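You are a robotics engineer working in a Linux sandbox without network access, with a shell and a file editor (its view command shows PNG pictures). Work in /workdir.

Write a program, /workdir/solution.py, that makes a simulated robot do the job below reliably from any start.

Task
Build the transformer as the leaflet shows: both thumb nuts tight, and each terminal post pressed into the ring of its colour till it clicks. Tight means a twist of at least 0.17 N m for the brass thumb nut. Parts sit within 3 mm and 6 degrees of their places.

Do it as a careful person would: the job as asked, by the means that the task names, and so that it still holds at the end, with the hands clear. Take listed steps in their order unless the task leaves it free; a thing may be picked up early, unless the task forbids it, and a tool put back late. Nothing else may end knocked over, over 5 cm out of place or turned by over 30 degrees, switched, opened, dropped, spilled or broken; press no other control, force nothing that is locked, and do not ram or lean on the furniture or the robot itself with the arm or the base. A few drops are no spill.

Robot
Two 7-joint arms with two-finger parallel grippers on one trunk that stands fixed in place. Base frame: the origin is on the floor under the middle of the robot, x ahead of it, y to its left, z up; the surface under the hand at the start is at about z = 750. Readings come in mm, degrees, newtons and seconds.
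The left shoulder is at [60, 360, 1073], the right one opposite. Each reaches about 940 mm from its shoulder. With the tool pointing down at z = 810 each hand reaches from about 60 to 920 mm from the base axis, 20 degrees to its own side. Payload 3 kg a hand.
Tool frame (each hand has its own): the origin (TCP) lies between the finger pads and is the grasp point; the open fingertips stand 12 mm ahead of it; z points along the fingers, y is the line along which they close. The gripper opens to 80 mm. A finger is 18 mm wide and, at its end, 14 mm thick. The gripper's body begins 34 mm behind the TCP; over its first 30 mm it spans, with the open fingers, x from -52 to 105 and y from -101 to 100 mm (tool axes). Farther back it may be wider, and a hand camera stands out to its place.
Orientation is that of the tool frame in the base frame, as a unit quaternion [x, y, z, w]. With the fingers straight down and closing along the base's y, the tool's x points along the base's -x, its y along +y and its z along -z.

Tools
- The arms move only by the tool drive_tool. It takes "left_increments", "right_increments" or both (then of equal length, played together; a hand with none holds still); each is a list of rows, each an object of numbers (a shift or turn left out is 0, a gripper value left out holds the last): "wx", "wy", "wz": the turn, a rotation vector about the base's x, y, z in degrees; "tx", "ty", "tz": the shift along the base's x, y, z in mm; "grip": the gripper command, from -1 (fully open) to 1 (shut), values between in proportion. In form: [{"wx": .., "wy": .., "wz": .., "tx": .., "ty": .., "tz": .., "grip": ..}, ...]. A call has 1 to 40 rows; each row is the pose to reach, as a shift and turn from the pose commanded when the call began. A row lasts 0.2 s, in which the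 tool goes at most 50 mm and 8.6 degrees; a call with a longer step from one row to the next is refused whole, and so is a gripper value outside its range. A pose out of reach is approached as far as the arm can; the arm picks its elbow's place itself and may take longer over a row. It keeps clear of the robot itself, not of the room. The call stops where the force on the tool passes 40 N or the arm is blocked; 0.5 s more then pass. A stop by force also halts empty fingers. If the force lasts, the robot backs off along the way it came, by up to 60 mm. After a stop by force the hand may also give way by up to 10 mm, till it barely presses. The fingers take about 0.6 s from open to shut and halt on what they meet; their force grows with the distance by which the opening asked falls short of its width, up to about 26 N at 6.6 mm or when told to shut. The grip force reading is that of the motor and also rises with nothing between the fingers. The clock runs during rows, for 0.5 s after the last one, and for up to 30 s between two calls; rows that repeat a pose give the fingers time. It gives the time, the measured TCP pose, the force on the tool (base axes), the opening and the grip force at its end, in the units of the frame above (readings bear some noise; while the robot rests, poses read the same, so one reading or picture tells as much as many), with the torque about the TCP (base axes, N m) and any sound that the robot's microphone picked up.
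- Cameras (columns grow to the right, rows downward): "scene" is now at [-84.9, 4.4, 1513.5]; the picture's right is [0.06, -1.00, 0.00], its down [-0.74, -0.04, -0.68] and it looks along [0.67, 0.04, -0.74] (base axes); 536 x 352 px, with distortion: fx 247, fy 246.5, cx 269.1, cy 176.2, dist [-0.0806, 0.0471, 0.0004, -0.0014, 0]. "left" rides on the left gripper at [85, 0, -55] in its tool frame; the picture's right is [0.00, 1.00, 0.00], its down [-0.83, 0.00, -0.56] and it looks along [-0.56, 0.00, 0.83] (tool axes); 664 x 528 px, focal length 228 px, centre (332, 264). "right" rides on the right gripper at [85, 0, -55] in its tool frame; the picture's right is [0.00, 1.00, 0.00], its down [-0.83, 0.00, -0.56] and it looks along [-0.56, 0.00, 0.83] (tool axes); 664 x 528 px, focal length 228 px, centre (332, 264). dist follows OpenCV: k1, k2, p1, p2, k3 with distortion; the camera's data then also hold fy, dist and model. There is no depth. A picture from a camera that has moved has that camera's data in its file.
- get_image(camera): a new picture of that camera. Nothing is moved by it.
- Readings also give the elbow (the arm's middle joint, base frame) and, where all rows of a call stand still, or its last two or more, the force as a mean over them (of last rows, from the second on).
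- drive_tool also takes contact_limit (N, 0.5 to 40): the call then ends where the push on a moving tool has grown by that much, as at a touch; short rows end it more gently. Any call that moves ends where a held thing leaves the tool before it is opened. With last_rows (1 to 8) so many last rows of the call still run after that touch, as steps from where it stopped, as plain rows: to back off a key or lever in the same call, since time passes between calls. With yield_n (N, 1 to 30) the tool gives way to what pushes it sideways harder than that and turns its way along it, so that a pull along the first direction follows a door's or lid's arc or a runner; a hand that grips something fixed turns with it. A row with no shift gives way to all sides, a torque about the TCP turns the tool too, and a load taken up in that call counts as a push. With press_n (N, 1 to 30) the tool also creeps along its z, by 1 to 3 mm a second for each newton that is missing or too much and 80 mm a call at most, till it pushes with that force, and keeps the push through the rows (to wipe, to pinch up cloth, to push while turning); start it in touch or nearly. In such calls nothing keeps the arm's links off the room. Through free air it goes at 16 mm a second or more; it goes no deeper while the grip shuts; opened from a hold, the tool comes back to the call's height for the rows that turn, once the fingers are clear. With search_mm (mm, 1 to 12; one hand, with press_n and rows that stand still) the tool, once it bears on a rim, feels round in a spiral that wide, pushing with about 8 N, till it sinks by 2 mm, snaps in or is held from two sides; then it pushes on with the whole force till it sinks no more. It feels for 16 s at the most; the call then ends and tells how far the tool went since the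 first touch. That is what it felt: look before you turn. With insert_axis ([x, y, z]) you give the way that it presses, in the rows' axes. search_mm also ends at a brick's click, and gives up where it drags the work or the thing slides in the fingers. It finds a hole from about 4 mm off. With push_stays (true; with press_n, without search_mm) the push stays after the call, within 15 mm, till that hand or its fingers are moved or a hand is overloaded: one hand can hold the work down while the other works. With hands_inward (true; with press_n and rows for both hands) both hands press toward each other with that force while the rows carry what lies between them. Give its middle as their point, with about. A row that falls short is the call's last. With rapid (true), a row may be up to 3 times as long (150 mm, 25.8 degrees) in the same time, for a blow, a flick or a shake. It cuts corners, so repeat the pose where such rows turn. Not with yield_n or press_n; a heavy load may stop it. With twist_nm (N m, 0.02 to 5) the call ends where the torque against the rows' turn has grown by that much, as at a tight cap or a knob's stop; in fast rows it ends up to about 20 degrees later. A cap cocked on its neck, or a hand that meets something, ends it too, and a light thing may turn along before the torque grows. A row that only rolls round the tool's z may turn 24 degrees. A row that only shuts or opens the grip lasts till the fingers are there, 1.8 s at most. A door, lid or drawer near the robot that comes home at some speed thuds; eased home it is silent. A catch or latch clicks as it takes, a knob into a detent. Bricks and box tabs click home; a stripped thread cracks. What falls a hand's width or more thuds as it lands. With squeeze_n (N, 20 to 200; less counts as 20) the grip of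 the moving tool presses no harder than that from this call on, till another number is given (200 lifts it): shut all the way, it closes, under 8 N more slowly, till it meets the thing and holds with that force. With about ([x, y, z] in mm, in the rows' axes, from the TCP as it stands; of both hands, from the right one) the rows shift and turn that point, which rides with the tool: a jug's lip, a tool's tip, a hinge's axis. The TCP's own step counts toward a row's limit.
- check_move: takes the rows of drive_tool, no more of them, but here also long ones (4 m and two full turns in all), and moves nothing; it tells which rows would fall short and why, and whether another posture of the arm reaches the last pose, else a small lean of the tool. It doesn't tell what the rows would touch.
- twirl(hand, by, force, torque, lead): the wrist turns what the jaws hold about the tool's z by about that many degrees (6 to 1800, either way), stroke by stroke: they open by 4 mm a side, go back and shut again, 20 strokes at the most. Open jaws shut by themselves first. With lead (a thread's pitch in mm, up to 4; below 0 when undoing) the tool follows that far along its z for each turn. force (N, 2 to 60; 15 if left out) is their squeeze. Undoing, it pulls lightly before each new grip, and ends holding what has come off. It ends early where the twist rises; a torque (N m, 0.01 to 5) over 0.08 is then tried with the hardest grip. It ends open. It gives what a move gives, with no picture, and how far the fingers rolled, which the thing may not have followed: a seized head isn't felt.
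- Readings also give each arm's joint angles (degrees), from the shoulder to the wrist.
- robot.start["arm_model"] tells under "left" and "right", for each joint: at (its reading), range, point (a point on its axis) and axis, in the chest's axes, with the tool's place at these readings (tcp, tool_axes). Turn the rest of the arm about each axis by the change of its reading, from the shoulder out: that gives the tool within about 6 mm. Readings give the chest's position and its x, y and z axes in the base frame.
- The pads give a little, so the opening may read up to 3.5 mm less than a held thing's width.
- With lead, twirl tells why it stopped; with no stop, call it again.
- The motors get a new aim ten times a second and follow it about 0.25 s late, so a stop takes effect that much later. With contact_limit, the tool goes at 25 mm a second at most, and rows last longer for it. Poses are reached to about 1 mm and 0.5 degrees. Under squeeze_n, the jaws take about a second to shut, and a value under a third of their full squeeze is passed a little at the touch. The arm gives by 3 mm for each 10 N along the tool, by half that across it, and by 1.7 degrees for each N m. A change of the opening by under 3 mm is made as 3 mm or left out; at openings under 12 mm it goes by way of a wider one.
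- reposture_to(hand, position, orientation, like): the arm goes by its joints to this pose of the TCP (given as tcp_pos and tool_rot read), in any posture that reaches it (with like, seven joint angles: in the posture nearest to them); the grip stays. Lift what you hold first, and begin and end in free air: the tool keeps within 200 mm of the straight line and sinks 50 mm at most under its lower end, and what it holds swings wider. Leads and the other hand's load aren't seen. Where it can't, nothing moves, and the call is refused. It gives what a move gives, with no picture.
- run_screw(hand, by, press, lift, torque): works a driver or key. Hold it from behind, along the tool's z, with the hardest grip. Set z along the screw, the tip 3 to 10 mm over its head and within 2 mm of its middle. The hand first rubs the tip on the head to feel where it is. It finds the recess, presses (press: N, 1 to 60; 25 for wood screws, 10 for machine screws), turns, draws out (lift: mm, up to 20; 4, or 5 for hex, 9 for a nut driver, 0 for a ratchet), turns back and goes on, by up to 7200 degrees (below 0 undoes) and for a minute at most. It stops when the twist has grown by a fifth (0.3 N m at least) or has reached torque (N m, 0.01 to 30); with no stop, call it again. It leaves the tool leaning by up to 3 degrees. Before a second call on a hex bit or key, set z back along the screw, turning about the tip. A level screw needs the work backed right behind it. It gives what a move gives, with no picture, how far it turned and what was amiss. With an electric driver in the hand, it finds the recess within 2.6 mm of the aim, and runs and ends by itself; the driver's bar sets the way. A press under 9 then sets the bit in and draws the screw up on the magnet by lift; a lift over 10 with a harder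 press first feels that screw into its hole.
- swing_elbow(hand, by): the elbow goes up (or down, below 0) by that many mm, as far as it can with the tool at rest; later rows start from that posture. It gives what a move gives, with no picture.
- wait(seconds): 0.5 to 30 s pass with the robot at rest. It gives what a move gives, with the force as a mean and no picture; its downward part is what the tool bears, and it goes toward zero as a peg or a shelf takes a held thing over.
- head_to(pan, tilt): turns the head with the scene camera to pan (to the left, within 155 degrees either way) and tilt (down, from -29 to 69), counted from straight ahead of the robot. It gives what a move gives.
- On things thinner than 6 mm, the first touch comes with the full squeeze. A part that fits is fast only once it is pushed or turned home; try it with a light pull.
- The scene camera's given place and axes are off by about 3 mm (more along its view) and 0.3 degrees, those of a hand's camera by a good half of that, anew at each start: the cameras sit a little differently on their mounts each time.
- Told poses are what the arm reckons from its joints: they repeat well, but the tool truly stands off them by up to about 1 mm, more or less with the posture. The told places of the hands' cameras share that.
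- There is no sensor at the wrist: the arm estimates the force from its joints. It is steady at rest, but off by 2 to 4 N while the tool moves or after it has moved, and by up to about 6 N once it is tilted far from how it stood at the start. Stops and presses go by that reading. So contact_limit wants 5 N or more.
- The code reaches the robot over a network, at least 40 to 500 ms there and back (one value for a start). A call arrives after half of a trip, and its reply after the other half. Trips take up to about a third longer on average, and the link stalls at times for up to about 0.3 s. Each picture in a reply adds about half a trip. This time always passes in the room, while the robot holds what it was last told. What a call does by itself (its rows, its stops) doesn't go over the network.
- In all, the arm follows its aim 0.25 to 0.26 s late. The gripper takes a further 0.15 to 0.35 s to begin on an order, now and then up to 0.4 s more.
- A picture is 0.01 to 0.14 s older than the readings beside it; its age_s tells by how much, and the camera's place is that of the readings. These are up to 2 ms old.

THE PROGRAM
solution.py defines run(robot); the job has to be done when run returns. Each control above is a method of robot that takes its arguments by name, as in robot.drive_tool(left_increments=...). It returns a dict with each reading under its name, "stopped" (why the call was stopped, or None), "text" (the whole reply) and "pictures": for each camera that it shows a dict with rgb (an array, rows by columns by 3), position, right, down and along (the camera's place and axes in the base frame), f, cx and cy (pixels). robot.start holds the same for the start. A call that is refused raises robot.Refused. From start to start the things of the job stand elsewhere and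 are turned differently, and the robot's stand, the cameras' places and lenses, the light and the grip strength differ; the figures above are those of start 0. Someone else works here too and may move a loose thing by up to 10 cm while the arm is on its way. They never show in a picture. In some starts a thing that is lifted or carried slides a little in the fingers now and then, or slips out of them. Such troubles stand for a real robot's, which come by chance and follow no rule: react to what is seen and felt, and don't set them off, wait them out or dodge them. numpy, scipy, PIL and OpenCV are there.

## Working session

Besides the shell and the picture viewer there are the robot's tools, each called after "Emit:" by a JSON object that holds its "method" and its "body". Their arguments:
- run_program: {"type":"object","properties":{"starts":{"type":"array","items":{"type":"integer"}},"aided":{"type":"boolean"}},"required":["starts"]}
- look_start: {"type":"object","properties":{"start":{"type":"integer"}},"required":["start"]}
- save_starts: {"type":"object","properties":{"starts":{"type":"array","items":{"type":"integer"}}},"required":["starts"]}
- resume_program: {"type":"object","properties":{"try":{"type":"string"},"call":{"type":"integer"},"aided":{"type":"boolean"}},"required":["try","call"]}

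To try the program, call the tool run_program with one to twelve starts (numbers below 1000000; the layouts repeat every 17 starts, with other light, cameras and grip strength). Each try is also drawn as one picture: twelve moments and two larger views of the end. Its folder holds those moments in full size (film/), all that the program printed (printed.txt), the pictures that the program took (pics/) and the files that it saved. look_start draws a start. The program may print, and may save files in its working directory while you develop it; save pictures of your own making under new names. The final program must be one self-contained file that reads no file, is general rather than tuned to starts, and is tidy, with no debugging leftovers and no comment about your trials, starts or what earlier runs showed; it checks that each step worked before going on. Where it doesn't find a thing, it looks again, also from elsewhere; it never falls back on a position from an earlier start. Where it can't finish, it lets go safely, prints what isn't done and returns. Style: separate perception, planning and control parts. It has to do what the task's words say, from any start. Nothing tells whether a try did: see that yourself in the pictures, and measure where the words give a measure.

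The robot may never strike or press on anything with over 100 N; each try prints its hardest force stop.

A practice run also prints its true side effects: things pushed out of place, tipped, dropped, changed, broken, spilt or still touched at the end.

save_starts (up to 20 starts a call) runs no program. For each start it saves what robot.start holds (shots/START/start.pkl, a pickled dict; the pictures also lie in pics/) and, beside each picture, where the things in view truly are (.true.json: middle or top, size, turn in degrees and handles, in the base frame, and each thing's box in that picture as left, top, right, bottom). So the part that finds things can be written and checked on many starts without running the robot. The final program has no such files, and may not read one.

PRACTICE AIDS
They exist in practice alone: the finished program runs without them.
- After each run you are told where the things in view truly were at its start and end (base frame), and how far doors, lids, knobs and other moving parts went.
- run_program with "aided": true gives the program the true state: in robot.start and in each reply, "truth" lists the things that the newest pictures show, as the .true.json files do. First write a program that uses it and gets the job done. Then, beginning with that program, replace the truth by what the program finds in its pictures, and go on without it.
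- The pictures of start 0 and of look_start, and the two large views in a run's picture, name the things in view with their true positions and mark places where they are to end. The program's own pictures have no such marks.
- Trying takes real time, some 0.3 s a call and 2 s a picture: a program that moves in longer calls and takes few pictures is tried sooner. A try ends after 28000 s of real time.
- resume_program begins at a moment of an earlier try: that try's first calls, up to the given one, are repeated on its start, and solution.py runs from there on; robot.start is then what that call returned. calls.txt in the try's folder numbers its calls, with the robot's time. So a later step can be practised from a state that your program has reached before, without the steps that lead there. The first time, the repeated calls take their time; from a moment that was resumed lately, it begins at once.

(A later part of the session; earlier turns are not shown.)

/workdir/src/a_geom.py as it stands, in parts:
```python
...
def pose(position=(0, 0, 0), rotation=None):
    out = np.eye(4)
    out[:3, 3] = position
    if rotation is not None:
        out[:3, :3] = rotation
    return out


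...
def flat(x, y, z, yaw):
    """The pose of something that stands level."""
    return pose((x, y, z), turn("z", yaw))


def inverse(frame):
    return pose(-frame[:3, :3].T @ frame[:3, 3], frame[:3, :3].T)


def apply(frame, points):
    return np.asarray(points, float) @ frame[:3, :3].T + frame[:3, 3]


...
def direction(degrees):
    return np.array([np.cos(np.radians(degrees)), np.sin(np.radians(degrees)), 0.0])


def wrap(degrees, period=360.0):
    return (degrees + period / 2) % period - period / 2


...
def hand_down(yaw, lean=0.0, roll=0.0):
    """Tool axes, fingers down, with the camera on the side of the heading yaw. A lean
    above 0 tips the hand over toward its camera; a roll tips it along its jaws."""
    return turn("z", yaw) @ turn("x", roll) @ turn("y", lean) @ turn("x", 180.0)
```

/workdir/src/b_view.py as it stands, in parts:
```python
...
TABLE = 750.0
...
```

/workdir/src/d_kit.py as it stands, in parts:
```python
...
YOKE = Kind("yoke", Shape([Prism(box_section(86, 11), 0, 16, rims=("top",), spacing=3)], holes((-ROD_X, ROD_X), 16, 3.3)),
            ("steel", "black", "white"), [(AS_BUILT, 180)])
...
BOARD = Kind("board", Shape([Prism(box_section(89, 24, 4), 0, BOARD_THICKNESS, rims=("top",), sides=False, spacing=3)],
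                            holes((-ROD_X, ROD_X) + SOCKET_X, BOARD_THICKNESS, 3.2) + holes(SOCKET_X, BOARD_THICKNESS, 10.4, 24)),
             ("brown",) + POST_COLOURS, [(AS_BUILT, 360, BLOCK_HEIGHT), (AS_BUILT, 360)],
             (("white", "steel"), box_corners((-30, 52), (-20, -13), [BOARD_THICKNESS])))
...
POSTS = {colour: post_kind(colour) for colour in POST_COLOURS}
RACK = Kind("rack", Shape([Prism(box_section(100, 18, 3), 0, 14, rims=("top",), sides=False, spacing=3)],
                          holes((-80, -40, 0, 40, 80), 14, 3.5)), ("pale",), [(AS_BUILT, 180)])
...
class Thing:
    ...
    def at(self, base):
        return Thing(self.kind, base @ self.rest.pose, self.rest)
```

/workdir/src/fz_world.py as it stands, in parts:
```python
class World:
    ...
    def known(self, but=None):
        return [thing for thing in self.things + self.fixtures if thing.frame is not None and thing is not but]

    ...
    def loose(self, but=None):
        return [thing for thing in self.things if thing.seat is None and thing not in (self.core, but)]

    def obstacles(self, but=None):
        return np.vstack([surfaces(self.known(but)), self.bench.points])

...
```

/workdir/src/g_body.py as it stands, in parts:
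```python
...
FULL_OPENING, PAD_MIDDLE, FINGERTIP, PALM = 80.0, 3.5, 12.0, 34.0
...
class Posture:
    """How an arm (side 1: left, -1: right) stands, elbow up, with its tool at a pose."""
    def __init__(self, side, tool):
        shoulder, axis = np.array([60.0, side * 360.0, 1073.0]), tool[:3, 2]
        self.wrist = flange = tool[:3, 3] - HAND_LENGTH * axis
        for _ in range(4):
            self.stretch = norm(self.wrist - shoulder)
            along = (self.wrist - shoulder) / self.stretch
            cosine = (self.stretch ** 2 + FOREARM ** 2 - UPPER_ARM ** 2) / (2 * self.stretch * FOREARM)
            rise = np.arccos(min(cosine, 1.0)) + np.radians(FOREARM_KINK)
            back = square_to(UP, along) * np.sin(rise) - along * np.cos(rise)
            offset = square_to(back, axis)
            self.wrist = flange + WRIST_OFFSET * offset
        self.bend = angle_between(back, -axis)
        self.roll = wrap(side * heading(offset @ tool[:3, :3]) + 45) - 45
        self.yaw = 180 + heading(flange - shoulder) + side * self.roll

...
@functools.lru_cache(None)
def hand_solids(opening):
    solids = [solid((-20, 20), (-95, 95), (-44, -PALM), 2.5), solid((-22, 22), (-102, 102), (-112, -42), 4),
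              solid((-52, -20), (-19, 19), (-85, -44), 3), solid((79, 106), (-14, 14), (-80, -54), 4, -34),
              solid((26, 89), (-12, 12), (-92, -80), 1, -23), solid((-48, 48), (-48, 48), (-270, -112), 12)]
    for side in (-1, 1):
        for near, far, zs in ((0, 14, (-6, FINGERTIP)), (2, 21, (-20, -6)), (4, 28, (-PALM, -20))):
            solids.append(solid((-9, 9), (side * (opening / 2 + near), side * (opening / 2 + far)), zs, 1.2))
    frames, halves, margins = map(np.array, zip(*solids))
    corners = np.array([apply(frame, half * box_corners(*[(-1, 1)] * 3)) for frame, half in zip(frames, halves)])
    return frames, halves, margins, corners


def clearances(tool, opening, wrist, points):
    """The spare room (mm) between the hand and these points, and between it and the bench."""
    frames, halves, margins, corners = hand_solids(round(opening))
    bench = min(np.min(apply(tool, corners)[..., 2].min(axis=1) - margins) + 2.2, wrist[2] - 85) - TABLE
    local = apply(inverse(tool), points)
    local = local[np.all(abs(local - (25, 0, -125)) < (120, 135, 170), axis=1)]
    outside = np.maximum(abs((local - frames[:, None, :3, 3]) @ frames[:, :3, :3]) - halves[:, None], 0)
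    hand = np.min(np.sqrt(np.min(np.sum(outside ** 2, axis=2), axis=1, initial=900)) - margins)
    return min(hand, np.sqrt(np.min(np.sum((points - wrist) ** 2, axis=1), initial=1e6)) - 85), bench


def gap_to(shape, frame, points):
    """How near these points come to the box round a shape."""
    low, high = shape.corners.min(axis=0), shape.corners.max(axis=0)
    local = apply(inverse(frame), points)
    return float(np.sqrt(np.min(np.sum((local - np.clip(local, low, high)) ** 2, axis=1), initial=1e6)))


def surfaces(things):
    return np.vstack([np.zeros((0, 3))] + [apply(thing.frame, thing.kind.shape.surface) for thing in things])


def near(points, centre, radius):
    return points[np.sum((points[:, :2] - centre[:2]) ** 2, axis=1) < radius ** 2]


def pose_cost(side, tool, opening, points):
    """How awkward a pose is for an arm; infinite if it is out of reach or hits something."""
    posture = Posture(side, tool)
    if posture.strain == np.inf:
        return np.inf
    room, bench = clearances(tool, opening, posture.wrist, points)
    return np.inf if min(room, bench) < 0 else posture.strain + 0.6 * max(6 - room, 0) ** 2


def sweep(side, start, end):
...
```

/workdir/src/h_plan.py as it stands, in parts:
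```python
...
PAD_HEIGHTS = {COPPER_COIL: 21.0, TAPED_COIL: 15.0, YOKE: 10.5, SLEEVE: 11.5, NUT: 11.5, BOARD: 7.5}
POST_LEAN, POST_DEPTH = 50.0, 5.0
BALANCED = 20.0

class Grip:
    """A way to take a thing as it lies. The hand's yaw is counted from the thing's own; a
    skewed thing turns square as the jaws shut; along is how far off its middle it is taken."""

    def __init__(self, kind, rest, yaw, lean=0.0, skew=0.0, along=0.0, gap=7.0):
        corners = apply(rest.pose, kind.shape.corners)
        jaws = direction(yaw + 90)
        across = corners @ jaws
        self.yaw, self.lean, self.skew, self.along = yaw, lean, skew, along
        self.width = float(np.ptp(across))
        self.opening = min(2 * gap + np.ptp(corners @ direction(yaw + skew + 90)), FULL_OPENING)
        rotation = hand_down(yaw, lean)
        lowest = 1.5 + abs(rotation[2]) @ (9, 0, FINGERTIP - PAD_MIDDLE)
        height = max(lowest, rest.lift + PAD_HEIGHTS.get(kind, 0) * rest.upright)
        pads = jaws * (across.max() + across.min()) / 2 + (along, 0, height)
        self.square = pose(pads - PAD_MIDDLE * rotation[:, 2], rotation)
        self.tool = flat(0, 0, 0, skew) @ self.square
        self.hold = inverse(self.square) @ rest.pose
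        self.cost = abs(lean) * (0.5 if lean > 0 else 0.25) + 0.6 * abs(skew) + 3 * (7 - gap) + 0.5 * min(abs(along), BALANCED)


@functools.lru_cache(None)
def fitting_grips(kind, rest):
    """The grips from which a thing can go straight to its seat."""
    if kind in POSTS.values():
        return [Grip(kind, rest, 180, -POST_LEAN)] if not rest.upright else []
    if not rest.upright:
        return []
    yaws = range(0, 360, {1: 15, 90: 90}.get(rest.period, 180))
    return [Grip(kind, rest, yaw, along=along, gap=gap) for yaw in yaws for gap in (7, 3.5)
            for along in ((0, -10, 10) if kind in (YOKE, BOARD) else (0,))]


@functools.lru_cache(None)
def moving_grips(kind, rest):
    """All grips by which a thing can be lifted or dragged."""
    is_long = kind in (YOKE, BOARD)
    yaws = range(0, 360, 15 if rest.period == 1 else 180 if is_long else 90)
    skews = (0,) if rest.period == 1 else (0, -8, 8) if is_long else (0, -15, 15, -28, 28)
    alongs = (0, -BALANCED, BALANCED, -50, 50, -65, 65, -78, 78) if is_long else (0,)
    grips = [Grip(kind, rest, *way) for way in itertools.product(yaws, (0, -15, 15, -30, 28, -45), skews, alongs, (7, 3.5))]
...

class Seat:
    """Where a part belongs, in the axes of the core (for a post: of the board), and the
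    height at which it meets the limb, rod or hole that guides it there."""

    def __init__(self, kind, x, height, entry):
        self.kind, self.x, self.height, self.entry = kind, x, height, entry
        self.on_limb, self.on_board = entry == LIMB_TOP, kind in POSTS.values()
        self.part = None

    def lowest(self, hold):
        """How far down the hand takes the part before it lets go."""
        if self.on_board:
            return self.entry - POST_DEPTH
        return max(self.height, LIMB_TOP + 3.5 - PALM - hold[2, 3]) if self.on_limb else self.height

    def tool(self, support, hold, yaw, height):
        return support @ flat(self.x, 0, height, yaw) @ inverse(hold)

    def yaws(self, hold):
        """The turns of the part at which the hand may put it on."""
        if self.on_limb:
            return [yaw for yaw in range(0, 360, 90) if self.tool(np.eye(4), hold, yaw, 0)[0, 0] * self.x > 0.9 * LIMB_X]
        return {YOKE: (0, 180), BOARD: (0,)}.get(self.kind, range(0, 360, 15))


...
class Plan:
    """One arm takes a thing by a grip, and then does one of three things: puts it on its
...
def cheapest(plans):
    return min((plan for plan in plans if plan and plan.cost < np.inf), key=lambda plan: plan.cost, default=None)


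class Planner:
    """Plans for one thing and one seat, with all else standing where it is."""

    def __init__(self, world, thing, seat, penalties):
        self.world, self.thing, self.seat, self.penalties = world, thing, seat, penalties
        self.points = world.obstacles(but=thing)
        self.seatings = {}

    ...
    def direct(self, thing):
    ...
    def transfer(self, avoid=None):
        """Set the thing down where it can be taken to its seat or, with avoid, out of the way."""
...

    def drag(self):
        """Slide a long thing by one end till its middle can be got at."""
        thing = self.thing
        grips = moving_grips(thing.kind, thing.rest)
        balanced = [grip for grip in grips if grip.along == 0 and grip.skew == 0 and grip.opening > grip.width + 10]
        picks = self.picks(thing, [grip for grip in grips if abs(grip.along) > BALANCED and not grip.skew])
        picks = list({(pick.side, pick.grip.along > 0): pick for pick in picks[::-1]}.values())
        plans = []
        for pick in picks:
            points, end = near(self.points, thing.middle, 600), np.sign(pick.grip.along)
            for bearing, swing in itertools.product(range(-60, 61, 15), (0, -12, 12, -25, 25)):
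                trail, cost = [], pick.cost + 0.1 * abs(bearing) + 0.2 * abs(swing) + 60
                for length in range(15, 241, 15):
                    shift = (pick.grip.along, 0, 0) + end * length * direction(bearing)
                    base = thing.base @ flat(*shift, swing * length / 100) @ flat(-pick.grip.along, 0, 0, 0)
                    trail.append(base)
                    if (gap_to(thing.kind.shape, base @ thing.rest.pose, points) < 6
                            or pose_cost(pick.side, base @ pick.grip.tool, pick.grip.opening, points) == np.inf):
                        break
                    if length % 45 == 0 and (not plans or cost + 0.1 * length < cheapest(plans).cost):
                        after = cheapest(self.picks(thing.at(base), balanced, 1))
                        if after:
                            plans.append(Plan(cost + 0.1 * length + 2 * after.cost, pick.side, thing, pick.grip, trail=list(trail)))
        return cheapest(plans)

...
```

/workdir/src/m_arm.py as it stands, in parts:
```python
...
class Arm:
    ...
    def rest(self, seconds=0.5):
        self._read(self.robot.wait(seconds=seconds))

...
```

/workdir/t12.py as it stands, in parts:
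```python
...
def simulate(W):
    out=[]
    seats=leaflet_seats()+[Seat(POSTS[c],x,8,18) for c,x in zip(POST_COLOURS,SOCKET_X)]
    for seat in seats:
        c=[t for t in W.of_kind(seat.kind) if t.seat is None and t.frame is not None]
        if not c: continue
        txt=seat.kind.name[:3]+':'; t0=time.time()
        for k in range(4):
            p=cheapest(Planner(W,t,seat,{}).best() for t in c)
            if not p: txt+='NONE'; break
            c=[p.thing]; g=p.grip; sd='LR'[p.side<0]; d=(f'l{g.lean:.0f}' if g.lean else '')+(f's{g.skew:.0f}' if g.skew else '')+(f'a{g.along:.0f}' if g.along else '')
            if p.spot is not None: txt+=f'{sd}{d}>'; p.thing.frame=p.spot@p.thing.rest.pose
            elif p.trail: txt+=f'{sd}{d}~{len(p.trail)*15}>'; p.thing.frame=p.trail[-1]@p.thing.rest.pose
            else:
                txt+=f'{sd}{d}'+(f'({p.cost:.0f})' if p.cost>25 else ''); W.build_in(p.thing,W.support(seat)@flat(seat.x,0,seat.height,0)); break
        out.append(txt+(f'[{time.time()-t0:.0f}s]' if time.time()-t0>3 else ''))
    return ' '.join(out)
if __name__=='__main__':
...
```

```bash
cd /workdir && python3 - <<'E'
s=open('src/g_body.py').read()
s=s.replace("    bench = min(np.min(apply(tool, corners)[..., 2].min(axis=1) - margins) + 2.2, wrist[2] - 85) - TABLE\n",
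"    lowest = apply(tool, corners)[..., 2].min(axis=1) - TABLE\n    bench = min(lowest[:6].min() - 2, lowest[6:].min() + 2, wrist[2] - TABLE - 85)\n")
s=s.replace('''def hand_solids(opening):
''','''def hand_solids(opening):
    """Six boxes for the body, camera and wrist, then three for each finger."""
''')
s=s.replace('''    posture = Posture(side, tool)
    if posture.strain == np.inf:
        return np.inf
    room, bench = clearances(tool, opening, posture.wrist, points)
    return np.inf if min(room, bench) < 0 else posture.strain + 0.6 * max(6 - room, 0) ** 2
''','''    posture = Posture(side, tool)
    strain = posture.strain
    if strain == np.inf:
        return np.inf
    room, bench = clearances(tool, opening, posture.wrist, points)
    return np.inf if min(room, bench) < 0 else strain + 0.6 * max(6 - room, 0) ** 2
''')
open('src/g_body.py','w').write(s)

s=open('src/h_plan.py').read()
a=s.index('class Grip:'); b=s.index('class Seat:')
s=s[:a]+'''class Grip:
    """A way to take a thing as it lies. The hand's yaw is counted from the thing's own, and
    along is how far off its middle it is taken. A skew or roll of the hand is one that the
    thing follows as the jaws shut. Gap is the room on either side of it in the open jaws."""

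    def __init__(self, kind, rest, yaw, lean=0.0, skew=0.0, roll=0.0, along=0.0, gap=7.0):
        corners = apply(rest.pose, kind.shape.corners)
        jaws = direction(yaw + 90)
        across = corners @ jaws
        self.yaw, self.lean, self.skew, self.roll, self.along, self.gap = yaw, lean, skew, roll, along, gap
        self.width = float(np.ptp(across))
        square, rotation = hand_down(yaw, lean), hand_down(yaw + skew, lean, roll)
        self.opening = min(2 * gap + np.ptp(corners @ rotation[:, 1]), FULL_OPENING)
        lowest = 1.5 + abs(rotation[2]) @ (9, (self.opening / 2 + 14), FINGERTIP - PAD_MIDDLE)
        height = max(lowest, rest.lift + PAD_HEIGHTS.get(kind, 0) * rest.upright)
        pads = jaws * (across.max() + across.min()) / 2 + (along, 0, height)
        self.tool = pose(pads - PAD_MIDDLE * rotation[:, 2], rotation)
        self.square = pose(pads - PAD_MIDDLE * square[:, 2], square)
        self.hold = inverse(self.square) @ rest.pose
        self.bite = rest.top - height + abs(rotation[2]) @ (9, -self.width / 2, FINGERTIP - PAD_MIDDLE)
        self.cost = (abs(lean) * (0.5 if lean > 0 else 0.25) + 0.6 * abs(skew) + 2 * abs(roll) + 0.7 * (7 - gap) ** 2
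                     + 0.5 * min(abs(along), BALANCED))


@functools.lru_cache(None)
def fitting_grips(kind, rest):
    """The grips from which a thing can go straight to its seat."""
    if kind in POSTS.values():
        return [Grip(kind, rest, 180, -POST_LEAN)] if not rest.upright else []
    if not rest.upright:
        return []
    yaws = range(0, 360, {1: 15, 90: 90}.get(rest.period, 180))
    return [Grip(kind, rest, yaw, along=along, gap=gap) for yaw in yaws for gap in (7, 4, 2)
            for along in ((0, -10, 10) if kind in (YOKE, BOARD) else (0,))]


@functools.lru_cache(None)
def moving_grips(kind, rest):
    """All grips by which a thing can be lifted or dragged."""
    if kind in (YOKE, BOARD):
        yaws, skews, alongs = (0, 180), (0, -10, 10), (0, -BALANCED, BALANCED, -60, 60, -78, 78)
    else:
        yaws, skews, alongs = (range(0, 360, 15), (0,), (0,)) if rest.period == 1 else (range(0, 360, 90), (0, -15, 15, -28, 28), (0,))
    ways = itertools.product(yaws, (0, -15, 15, -30, 28, -42, -50), skews, (0, -6, 6, -12, 12), alongs, (7, 3))
    grips = [grip for grip in (Grip(kind, rest, *way) for way in ways) if grip.bite > 4]
    if kind in POSTS.values():
        grips = [grip for grip in grips if grip.yaw % 180 == 0 or grip.skew == grip.lean == grip.roll == 0]
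        for grip in grips:
            grip.cost += 25 * (grip.yaw % 180 != 0)
    return grips


'''+s[b:]
s=s.replace("    def __init__(self, world, thing, seat, penalties):\n        self.world, self.thing, self.seat, self.penalties = world, thing, seat, penalties\n        self.points = world.obstacles(but=thing)",
"    def __init__(self, world, thing, seat, penalties, ignored=()):\n        self.world, self.thing, self.seat, self.penalties = world, thing, seat, penalties\n        self.points = world.obstacles([thing, *ignored])")
a=s.index('    def drag(self):')
s=s[:a]+'''    def trails(self, thing, bearings):
        """The plans that slide a long thing by one of its ends, in a line at one of these
        bearings from its length, as far as each can go."""
        grips = moving_grips(thing.kind, thing.rest)
        points = near(self.points, thing.middle, 600)
        for end in (1, -1):
            picks = self.picks(thing, [grip for grip in grips if grip.along * end > BALANCED], 4)
            for pick in {pick.side: pick for pick in picks[::-1]}.values():
                grip = pick.grip
                start = thing.base @ flat(grip.along, 0, 0, 0)
                for bearing, swing in itertools.product(bearings, (0, -15, 15, -35, 35)):
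                    trail = []
                    for length in range(0, 241, 15):
                        moved = start @ flat(*end * length * direction(bearing), swing * min(length / 75, 1))
                        tool = moved @ flat(-grip.along, 0, 0, 0) @ grip.tool
                        base = moved @ flat(0, 0, 0, grip.skew) @ flat(-grip.along, 0, 0, 0)
                        if (gap_to(thing.kind.shape, base @ thing.rest.pose, points) < 5
                                or pose_cost(pick.side, tool, grip.opening, points) == np.inf):
                            break
                        trail.append((tool, base))
                    yield Plan(pick.cost + 0.1 * abs(wrap(bearing, 180)) + 0.2 * abs(swing) + 60, pick.side, thing, grip, trail=trail)

    def drag(self, thing):
        """Slide a long thing till its middle can be got at."""
        balanced = [grip for grip in moving_grips(thing.kind, thing.rest)
                    if abs(grip.along) <= BALANCED and grip.gap > 5 and grip.cost < 24 and not grip.skew]
        best = None
        for plan in sorted(self.trails(thing, range(-60, 61, 15)), key=lambda plan: plan.cost):
            for count in range(len(plan.trail), 2, -3):
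                if best and plan.cost + count > best.cost:
                    continue
                after = cheapest(self.picks(thing.at(plan.trail[count - 1][1]), balanced, 1))
                if not after:
                    break
                best = cheapest([best, Plan(plan.cost + count + after.cost, plan.side, thing, plan.grip, trail=plan.trail[:count])])
        return best

    def shove(self):
        """Push a long thing by one end, so that it can then be dragged by the other."""
        thing, openings = self.thing, []
        grips = [grip for grip in moving_grips(thing.kind, thing.rest) if grip.gap > 5 and not grip.skew]
        for plan in self.trails(thing, range(120, 241, 20)):
            if len(plan.trail) > 1:
                other_end = [grip for grip in grips if grip.along * np.sign(plan.grip.along) < -70]
                after = cheapest(self.picks(thing.at(plan.trail[-1][1]), other_end, 1))
                if after:
                    openings.append((plan.cost + after.cost, plan))
        plans = (plan for _, plan in sorted(openings, key=lambda opening: opening[0])[:5])
        return next((plan for plan in plans if self.drag(thing.at(plan.trail[-1][1]))), None)

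    def best(self):
        plan = self.direct(self.thing)
        if not plan or plan.cost > 45:
            plan = cheapest([plan, self.transfer()])
        if not plan and self.thing.kind in (YOKE, BOARD):
            plan = self.drag(self.thing) or self.shove()
        return plan


def next_move(world, things, seat, penalties):
    """The plan that brings one of these things nearer to the seat. Where small parts lie
    in the way of all, it is the plan that sets one of those aside."""
    plan = cheapest(Planner(world, thing, seat, penalties).direct(thing) for thing in things)
    if not plan or plan.cost > 45:
        plan = cheapest(Planner(world, thing, seat, penalties).best() for thing in things)
    for thing in () if plan else things:
        small = [other for other in world.loose(thing) if other.frame is not None and other.kind not in (YOKE, BOARD, RACK)]
        wish = Planner(world, thing, seat, penalties, small).best()
        if not wish:
            continue
        trail = wish.trail or [(thing.base @ wish.grip.tool, thing.base)]
        swept = [apply(tool, hand_solids(round(wish.grip.opening))[3].reshape(-1, 3)) for tool, _ in trail]
        swept += [surfaces([thing.at(base)]) for _, base in trail]
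        for other in small:
            points = surfaces([other])
            if any(pose_cost(wish.side, tool, wish.grip.opening, points) == np.inf
                   or gap_to(thing.kind.shape, base @ thing.rest.pose, points) < 5 for tool, base in trail):
                plan = plan or Planner(world, other, seat, penalties).transfer(swept)
    return plan


'''
open('src/h_plan.py','w').write(s)
s=open('src/fz_world.py').read()
s=s.replace('''    def obstacles(self, but=None):
        return np.vstack([surfaces(self.known(but)), self.bench.points])''','''    def obstacles(self, ignored=()):
        return np.vstack([surfaces(thing for thing in self.known() if thing not in ignored), self.bench.points])''')
open('src/fz_world.py','w').write(s)
s=open('t12.py').read()
s=s.replace("p=cheapest(Planner(W,t,seat,{}).best() for t in c)","p=next_move(W,c,seat,{})").replace("range(4)","range(7)")
s=s.replace("c=[p.thing]; g=p.grip;","txt+='' if p.thing in c else '!'+p.thing.kind.name[:3]; c=[p.thing] if p.thing in c else c; g=p.grip;").replace("p.trail[-1]@","p.trail[-1][1]@")
s=s.replace("+(f'a{g.along:.0f}' if g.along else '')","+(f'a{g.along:.0f}' if g.along else '')+(f'r{g.roll:.0f}' if g.roll else '')+(f'g{g.gap:.0f}' if g.gap<7 else '')")
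s=s.replace("    return ' '.join(out)","    return ' '.join(o for o in out if not re.fullmatch(r'...:[LR](l-15|l-50)?(>[LR](l-50)?)?',o))")
open('t12.py','w').write(s)
E
export OMP_NUM_THREADS=1; (python3 t12.py 0 1 2 3 4 5 6 7 > /tmp/a.txt 2>&1 & python3 t12.py 8 9 10 11 12 13 14 15 16 > /tmp/b.txt 2>&1; wait); cat /tmp/a.txt /tmp/b.txt
```

```text
0 yok:Lr-6>L boa:Rg2(34) yel:Ll-15s-28r12>Rl-50 gre:Rl-30s28>Rl-50[4s]
1 cop:L(28) spa:L(28) yok:Ll-15a78~165>L[3s] sle:Rl-30r-12g3>R[7s] boa:R>L[3s] gre:NONE
2 cop:Ll-42>R tap:L(44) yok:Ll-30a78r6~120>L[7s] bla:Rs-15>Ll-50 red:Rl-50(27) yel:Rs-28>Rl-50
3 cop:L>R[3s] spa:L>R[3s] spa:Ll-30>R tap:L>R[3s] tap:Ll-30>R yok:NONE[4s] boa:Rr6>R nut:Rl-30>R[6s]
4 tap:Ll15>R yok:Ll-50a-78~180>L sle:Rl-50>R[8s] boa:Ra10
5 spa:NONE spa:NONE nut:R(29) blu:Rl-50(26)
6 yok:Ll-42s-10a-20r6>R[5s] sle:NONE nut:L>R[11s]
7 yok:Ll-30a-78~120>L[5s] sle:Rl-15>L[6s] gre:Rl-50(37)
8 yok:Ll-30a-20>R[4s]
9 yok:Ll-30a78r12~120>La10(26)[7s] nut:R(30) bla:Ll-30s-28>Ll-50
10 cop:Ll-30>R yok:Rl-30s10a-78r-6~30>Ll-42a78~165>L[13s]
11 boa:Ra10
12 yok:Rl-30s-10a-20r6>R[4s] sle:R(33) nut:R(32)
13 cop:L(29) yok:Ll-42s-10a-78g3~165>L[6s] sle:R(39) sle:Ll-30>R[11s]
14 yok:Ll-30s10>R
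15 yok:Ra-78~90>Ll-30>R[9s] sle:R(34)
16 spa:Ll-15>R[4s] sle:R(29) gre:Rl-50(25)
```

```bash
cd /workdir && ls -la . src && cat build.sh load.py && wc -l src/*.py && cat src/0_head.py src/a_geom.py src/b_view.py
```

```text
.:
total 6652
drwxr-xr-x  7 agent agent    4096 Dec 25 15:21 .
drwxr-xr-x 22 root  root     4096 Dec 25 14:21 ..
-rwxr-xr-x  1 agent agent     273 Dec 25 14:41 build.sh
-rw-r--r--  1 agent agent    1681 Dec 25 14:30 common.py
-rw-r--r--  1 agent agent    1731 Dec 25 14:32 devlib.py
-rw-r--r--  1 agent agent    1309 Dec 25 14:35 load.py
drwxr-xr-x  2 agent agent    4096 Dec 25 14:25 pics
drwxr-xr-x 27 agent agent    4096 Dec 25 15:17 runs
drwxr-xr-x 19 agent agent    4096 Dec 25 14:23 shots
-rw-r--r--  1 agent agent   59372 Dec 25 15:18 solution.py
drwxr-xr-x  2 agent agent    4096 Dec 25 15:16 src
drwxr-xr-x  3 agent agent    4096 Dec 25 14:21 start0
-rw-r--r--  1 agent agent     525 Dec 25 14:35 t1.py
-rw-r--r--  1 agent agent    1560 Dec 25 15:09 t10.py
-rw-r--r--  1 agent agent     919 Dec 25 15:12 t11.py
-rw-r--r--  1 agent agent    2878 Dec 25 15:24 t12.py
-rw-r--r--  1 agent agent     589 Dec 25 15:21 t13.py
-rw-r--r--  1 agent agent    2656 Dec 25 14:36 t2.py
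-rw-r--r--  1 agent agent    1814 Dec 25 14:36 t3.py
-rw-r--r--  1 agent agent    1318 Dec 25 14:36 t4.py
-rw-r--r--  1 agent agent     472 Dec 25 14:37 t5.py
-rw-r--r--  1 agent agent    1427 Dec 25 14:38 t6.py
-rw-r--r--  1 agent agent    2539 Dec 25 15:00 t7.py
-rw-r--r--  1 agent agent    1056 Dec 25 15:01 t8.py
-rw-r--r--  1 agent agent     675 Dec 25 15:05 t9.py
-rw-r--r--  1 agent agent     548 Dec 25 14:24 tab.py
-rw-r--r--  1 agent agent 2059022 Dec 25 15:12 v.png
-rw-r--r--  1 agent agent 2199192 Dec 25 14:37 v2.png
-rw-r--r--  1 agent agent 2366702 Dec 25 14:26 v3.png
-rw-r--r--  1 agent agent    1190 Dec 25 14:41 x1.py
-rw-r--r--  1 agent agent    1113 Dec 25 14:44 x2.py
-rw-r--r--  1 agent agent    1655 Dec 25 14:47 x3.py
-rw-r--r--  1 agent agent    2260 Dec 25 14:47 xcommon.py
-rw-r--r--  1 agent agent     704 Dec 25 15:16 xs.py

src:
total 96
drwxr-xr-x 2 agent agent  4096 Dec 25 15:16 .
drwxr-xr-x 7 agent agent  4096 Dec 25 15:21 ..
-rw-r--r-- 1 agent agent   319 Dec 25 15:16 0_head.py
-rw-r--r-- 1 agent agent  2275 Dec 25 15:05 a_geom.py
-rw-r--r-- 1 agent agent 10295 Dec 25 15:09 b_view.py
-rw-r--r-- 1 agent agent  4804 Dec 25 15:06 c_shape.py
-rw-r--r-- 1 agent agent  5061 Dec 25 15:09 d_kit.py
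-rw-r--r-- 1 agent agent  2622 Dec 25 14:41 e_fit.py
-rw-r--r-- 1 agent agent  9713 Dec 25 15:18 f_find.py
-rw-r--r-- 1 agent agent  2016 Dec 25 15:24 fz_world.py
-rw-r--r-- 1 agent agent  6431 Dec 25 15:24 g_body.py
-rw-r--r-- 1 agent agent 14938 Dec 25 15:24 h_plan.py
-rw-r--r-- 1 agent agent  4263 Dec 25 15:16 m_arm.py
#!/bin/bash
# build.sh [extra files]: concatenate sources into solution.py
cd /workdir; cat src/*.py "$@" > solution.py; python3 -c "
import re
s=open('/workdir/solution.py').read().rstrip()+'\n'; open('/workdir/solution.py','w').write(s); compile(s,'solution.py','exec')"
import glob,pickle,json,sys
for _f in sorted(glob.glob('/workdir/src/*.py')): exec(compile(open(_f).read(),_f,'exec'))
np.set_printoptions(precision=2,suppress=True,linewidth=160)
def gam(im,g=0.7): return (255*(np.clip(im,0,255)/255.)**g).astype('u1')
def draw(view,edges_list,z=4,pad=15,size=None):
    P=[view.project(e.points) for e in edges_list]; A=np.vstack(P)
    lo=np.maximum(np.floor(A.min(0)-pad),0).astype(int); hi=np.minimum(np.ceil(A.max(0)+pad),[664,528]).astype(int)
    if (hi-lo).min()<5: lo=np.array([0,0]);hi=np.array([664,528])
    if size: z=size/max(hi-lo)
    im=gam(cv2.resize(view.rgb[lo[1]:hi[1],lo[0]:hi[0],::-1],None,fx=z,fy=z,interpolation=cv2.INTER_CUBIC))
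    for p,c in zip(P,[(255,0,255),(255,255,0),(0,255,0),(0,0,255)]*9):
        for q in p: cv2.circle(im,tuple(np.clip(np.round(((q-lo+.5)*z-.5)*16),-1e6,1e6).astype(int)),18,c,-1,shift=4)
    return im[::-1,::-1]
def tile(ims,n,name='v.png'):
    h=max(i.shape[0] for i in ims); w=max(i.shape[1] for i in ims)
    out=np.zeros((h*((len(ims)+n-1)//n),w*n,3),'u1')
    for k,i in enumerate(ims): out[k//n*h:k//n*h+i.shape[0],k%n*w:k%n*w+i.shape[1]]=i
    cv2.imwrite(name,out)
def shots(run):
    return [(c,o['tag'],o['pictures'][c],o['read'][c+'_opening'],o) for c,o in pickle.load(open(f'runs/{run}/shots.pkl','rb'))]
   15 src/0_head.py
   82 src/a_geom.py
  207 src/b_view.py
   93 src/c_shape.py
   96 src/d_kit.py
   53 src/e_fit.py
  177 src/f_find.py
   46 src/fz_world.py
  130 src/g_body.py
  278 src/h_plan.py
  105 src/m_arm.py
 1282 total
"""Builds the transformer kit as its leaflet shows."""
import copy
import functools
import itertools
import re

import cv2
import numpy as np
from numpy.linalg import norm
from scipy import ndimage
from scipy.optimize import least_squares
from scipy.spatial import KDTree
from scipy.spatial.transform import Rotation


# ----------------------------------------------------------------------------
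# Geometry helpers. A pose is a 4 x 4 matrix; lengths are mm, angles degrees.
# ----------------------------------------------------------------------------

def pose(position=(0, 0, 0), rotation=None):
    out = np.eye(4)
    out[:3, 3] = position
    if rotation is not None:
        out[:3, :3] = rotation
    return out


def turn(axis, degrees):
    return Rotation.from_euler(axis, degrees, degrees=True).as_matrix()


def from_rotvec(vector):
    return Rotation.from_rotvec(vector, degrees=True).as_matrix()


def to_rotvec(rotation):
    return Rotation.from_matrix(rotation).as_rotvec(degrees=True)


def flat(x, y, z, yaw):
    """The pose of something that stands level."""
    return pose((x, y, z), turn("z", yaw))


def inverse(frame):
    return pose(-frame[:3, :3].T @ frame[:3, 3], frame[:3, :3].T)


def apply(frame, points):
    return np.asarray(points, float) @ frame[:3, :3].T + frame[:3, 3]


def shifted(frame, shift):
    return pose(frame[:3, 3] + shift, frame[:3, :3])


def raised(frame, height):
    return shifted(frame, (0, 0, height))


def nudged(frame, step):
    """The frame after a shift step[:3] and a turn step[3:] in its own axes."""
    return frame @ pose(step[:3], from_rotvec(step[3:]))


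def heading(vector):
    return float(np.degrees(np.arctan2(vector[1], vector[0])))


def direction(degrees):
    return np.array([np.cos(np.radians(degrees)), np.sin(np.radians(degrees)), 0.0])


def wrap(degrees, period=360.0):
    return (degrees + period / 2) % period - period / 2


def angle_between(a, b):
    return float(np.degrees(np.arccos(np.clip(np.dot(a, b) / norm(a) / norm(b), -1, 1))))


def box_corners(xs, ys, zs):
    return np.array(list(itertools.product(xs, ys, zs)), float)


def level_grid(xs, ys, z):
    """Points of a level plane: x by column, y by row."""
    x, y = np.meshgrid(xs, ys)
    return np.dstack([x, y, np.full(x.shape, z)])


def hand_down(yaw, lean=0.0, roll=0.0):
    """Tool axes, fingers down, with the camera on the side of the heading yaw. A lean
    above 0 tips the hand over toward its camera; a roll tips it along its jaws."""
    return turn("z", yaw) @ turn("x", roll) @ turn("y", lean) @ turn("x", 180.0)


# ----------------------------------------------------------------------------
# Perception: pictures, and the fitting of outlines to them
# ----------------------------------------------------------------------------

TABLE = 750.0
CAMERA_PITCH = np.arctan2(85.0, 125.0)
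CAMERA_MOUNT = pose((85, 0, -55), np.array([
    [0, 1, 0],
    [-np.cos(CAMERA_PITCH), 0, -np.sin(CAMERA_PITCH)],
    [-np.sin(CAMERA_PITCH), 0, np.cos(CAMERA_PITCH)]]).T)

# Log red/green, log blue/green and log brightness, each less that of the bench's wood.
TINTS = {
    "wood": (0, 0, -0.05), "pale": (-0.04, -0.06, 0.3), "brown": (0.15, 0.07, -0.4), "slate": (-0.3, 0.37, -0.25),
    "moss": (-0.5, 0.12, -0.15), "copper": (0.27, -0.2, 0.05), "brass": (0.03, -0.46, 0), "steel": (-0.17, 0.26, -0.05),
    "white": (-0.19, 0.24, 0.65), "black": (-0.12, 0.2, -0.7), "red": (0.7, 0.13, -0.2), "yellow": (0, -0.85, 0.1),
    "green": (-0.75, -0.2, -0.2), "blue": (-0.45, 0.75, -0.05)}
TINT_WEIGHTS = np.array([1, 1, 0.3], np.float32)


class View:
    """A hand camera's picture, with the tool pose that it was taken from."""

    def __init__(self, picture, opening, mount=CAMERA_MOUNT, wood=None):
        axes = np.array([picture[k] for k in ("right", "down", "along")], float).T
        told = pose(picture["position"], Rotation.from_matrix(axes).as_matrix())
        self.tool = told @ inverse(CAMERA_MOUNT)
        self.camera = self.tool @ mount
        self.opening = opening
        self.focal = picture["f"]
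        self.centre = np.array([picture["cx"], picture["cy"]]) - 0.5
        self.rgb = np.asarray(picture["rgb"], np.float32)
        self.smooth = cv2.GaussianBlur(self.rgb, (0, 0), 0.7)
        self.free = self._free_of_gripper()
        logs = np.log(self.smooth + 4)
        tint = np.dstack([logs[..., 0] - logs[..., 1], logs[..., 2] - logs[..., 1], logs.mean(axis=2)])
        self.wood = self._tint_of_wood(tint, wood)
        known = np.array(list(TINTS.values()), np.float32) * TINT_WEIGHTS
        self.labels = np.argmax(((tint - self.wood) * TINT_WEIGHTS) @ known.T - np.sum(known ** 2, axis=1) / 2, axis=2)

    @property
    def eye(self):
        return self.camera[:3, 3]

    def project(self, points):
        local = (np.asarray(points, float) - self.eye) @ self.camera[:3, :3]
        return self.focal * local[..., :2] / np.maximum(local[..., 2:], 1e-3) + self.centre

    def on_level(self, pixels, height):
        """Where the rays through these pixels meet a level plane."""
        plane = (np.asarray(pixels, float) - self.centre) / self.focal
        rays = np.concatenate([plane, np.ones_like(plane[..., :1])], -1) @ self.camera[:3, :3].T
        return self.eye + rays * ((height - self.eye[2]) / np.minimum(rays[..., 2:], -1e-3))

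    def sample(self, pixels, image=None):
        pixels = np.asarray(pixels, np.float32)
        grid = pixels.reshape(-1, pixels.shape[-2], 2)
        image = self.smooth if image is None else image
        values = cv2.remap(image, grid[..., 0], grid[..., 1], cv2.INTER_LINEAR)
        return values.reshape(pixels.shape[:-1] + image.shape[2:])

    def shows(self, pixels):
        """Which of these pixels lie in the picture and are not hidden by the hand."""
        return self.sample(pixels, self.free) > 0.99

    def rectified(self, image, grid):
        """An image of this view as it lies on a level grid."""
        steps = np.c_[grid[0, 1] - grid[0, 0], grid[1, 0] - grid[0, 0], grid[0, 0] - self.eye]
        lens = np.array([[self.focal, 0, self.centre[0]], [0, self.focal, self.centre[1]], [0, 0, 1]])
        return cv2.warpPerspective(image, lens @ self.camera[:3, :3].T @ steps, grid.shape[1::-1],
                                   flags=cv2.INTER_LINEAR | cv2.WARP_INVERSE_MAP)

    def nearness(self):
        """An image of 100 mm over the distance of the bench, 0 where the view runs flat."""
        rows, columns = np.indices(self.free.shape)
        ranges = norm(self.on_level(np.dstack([columns, rows]), TABLE) - self.eye, axis=2)
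        return np.where(ranges < 3.5 * (self.eye[2] - TABLE), 100 / ranges, 0).astype(np.float32)

    def coloured(self, colours):
        """An image that is 1 where the picture has one of these colours, else 0."""
        return np.array([name in colours for name in TINTS], np.float32)[self.labels]

    def _tint_of_wood(self, tint, expected):
        if expected is None:
            pixels = self.project(level_grid(np.arange(400.0, 800, 5), np.arange(-400.0, 350, 5), TABLE))
            return np.median(self.sample(pixels, tint)[self.shows(pixels)], axis=0)
        some = tint[::4, ::4].reshape(-1, 3)
        alike = some[norm((some - expected) * (1, 1, 0.1), axis=1) < 0.07]
        return np.median(alike, axis=0) if len(alike) > 2000 else expected

    def _free_of_gripper(self):
        free = np.zeros(self.rgb.shape[:2], np.float32)
        free[3:-3, 3:-3] = 1
        half = self.opening / 2
        solids = [box_corners((-20, 20), (-105, 105), (-50, -33))]
        for side in (-1, 1):
            pad = box_corners((-9.5, 9.5), (side * (half - 0.5), side * (half + 15)), (-6.5, 12.5))
            root = box_corners((-11, 11), (side * (half + 11), side * (half + 28)), (-36, -24))
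            solids += [pad, np.vstack([pad[(pad[:, 2] < 0) & (abs(pad[:, 1]) > half + 1)]
                                       - (0, side * 6, 0), pad[abs(pad[:, 1]) > half + 1], root])]
        for corners in solids:
            fill_hull(free, self.project(apply(self.tool, corners)), 0)
        return free


def fill_hull(image, pixels, value):
    hull = cv2.convexHull(np.round(8 * np.clip(pixels, -4000, 4000)).astype(np.int32))
    cv2.fillConvexPoly(image, hull, value, shift=3)


class Edges:
    """Points on the edges of a thing, with the direction of the edge at each."""

    def __init__(self, points, tangents):
        self.points = np.asarray(points, float).reshape(-1, 3)
        self.tangents = np.asarray(tangents, float).reshape(-1, 3)

    def __add__(self, other):
        return Edges(np.vstack([self.points, other.points]), np.vstack([self.tangents, other.tangents]))

    def __getitem__(self, chosen):
        return Edges(self.points[chosen], self.tangents[chosen])

    def __len__(self):
        return len(self.points)

    def moved(self, frame):
        return Edges(apply(frame, self.points), self.tangents @ frame[:3, :3].T)


NO_EDGES = Edges([], [])


def line(start, end, count=None):
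    start, end = np.array(start, float), np.array(end, float)
    count = count or max(2, int(norm(end - start) / 1.5))
    share = (np.arange(count)[:, None] + 0.5) / count
    return Edges(start + share * (end - start), np.tile((end - start) / norm(end - start), (count, 1)))


def circle(x, y, z, radius, count=24):
    angle = (np.arange(count) + 0.5) * 2 * np.pi / count
    cos, sin, zero = np.cos(angle), np.sin(angle), 0 * angle
    return Edges(np.c_[x + radius * cos, y + radius * sin, zero + z], np.c_[-sin, cos, zero])


def rectangle(half_x, half_y, z, corner=1.5, x=0.0, spacing=1.5):
    """A level rectangle, less its corners."""
    a, b = half_x - corner, half_y - corner
    na, nb = max(2, int(2 * a / spacing)), max(2, int(2 * b / spacing))
    return (line((x - a, -half_y, z), (x + a, -half_y, z), na) + line((x + half_x, -b, z), (x + half_x, b, z), nb)
            + line((x + a, half_y, z), (x - a, half_y, z), na) + line((x - half_x, b, z), (x - half_x, -b, z), nb))


def image_normals(view, edges):
    pixels = view.project(edges.points)
    along = view.project(edges.points + 0.2 * edges.tangents) - pixels
    along /= np.maximum(norm(along, axis=1, keepdims=True), 1e-9)
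    return pixels, np.c_[along[:, 1], -along[:, 0]]


def find_edges(view, edges, reach):
    """For each edge point, the nearest sharp change of colour across the edge: its
    pixel, the direction across, and how much it is to be trusted (0 to 1)."""
    pixels, normals = image_normals(view, edges)
    offsets = np.arange(-reach - 1.5, reach + 1.51, 0.5)
    profile = view.sample(pixels[:, None] + offsets[:, None] * normals[:, None])
    change = norm(profile[:, 2:] - profile[:, :-2], axis=2)
    offsets, inner = offsets[2:-2], change[:, 1:-1]
    peaks = (inner >= change[:, :-2]) & (inner >= change[:, 2:])
    best = np.argmax(peaks * np.sqrt(inner) * np.exp(-0.5 * (offsets / reach) ** 2), axis=1)
    rows = np.arange(len(best))
    before, at, after = (change[rows, best + k] for k in range(3))
    fine = 0.25 * (before - after) / np.minimum(before - 2 * at + after, -1e-6)
    found = pixels + (offsets[best] + np.clip(fine, -0.25, 0.25))[:, None] * normals
    level = np.maximum(profile.mean(axis=(1, 2)), 30.0)
    return found, normals, peaks[rows, best] * np.clip((at / level - 0.03) / 0.10, 0, 1)


def fit_edges(predict, count, prior, reaches=(4, 3, 2, 1.5, 1.5)):
    """Adjust `count` numbers, starting at 0, till the predicted edges lie on the pictured
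    ones. predict(numbers) gives a list of (view, edges), always of the same points;
    prior is how far each number is expected to be off. Returns the numbers and the
    share of the points that found their edge."""
    numbers, support = np.zeros(count), 0.0
    stiffness = np.diag(1.0 / np.broadcast_to(prior, count) ** 2)
    for reach in reaches:
        found = [find_edges(view, edges, reach) for view, edges in predict(numbers)]
        targets, normals, trust = (np.concatenate(part) for part in zip(*found))

        def misses(values):
            pixels = np.vstack([view.project(edges.points) for view, edges in predict(values)])
            return np.sum((pixels - targets) * normals, axis=1)

        miss = misses(numbers)
        slope = np.stack([(misses(numbers + 0.01 * unit) - miss) / 0.01 for unit in np.eye(count)], 1)
        step = np.zeros(count)
        for scale in (reach, reach / 2, reach / 3, reach / 3):
            weight = trust / (1 + ((miss + slope @ step) / scale) ** 2) ** 2
            step = -np.linalg.solve(slope.T @ (slope * weight[:, None]) + stiffness,
                                    slope.T @ (weight * miss) + stiffness @ numbers)
        numbers = numbers + step
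        support = float(np.mean((trust > 0.25) & (abs(miss + slope @ step) < 0.8)))
    return numbers, support
```

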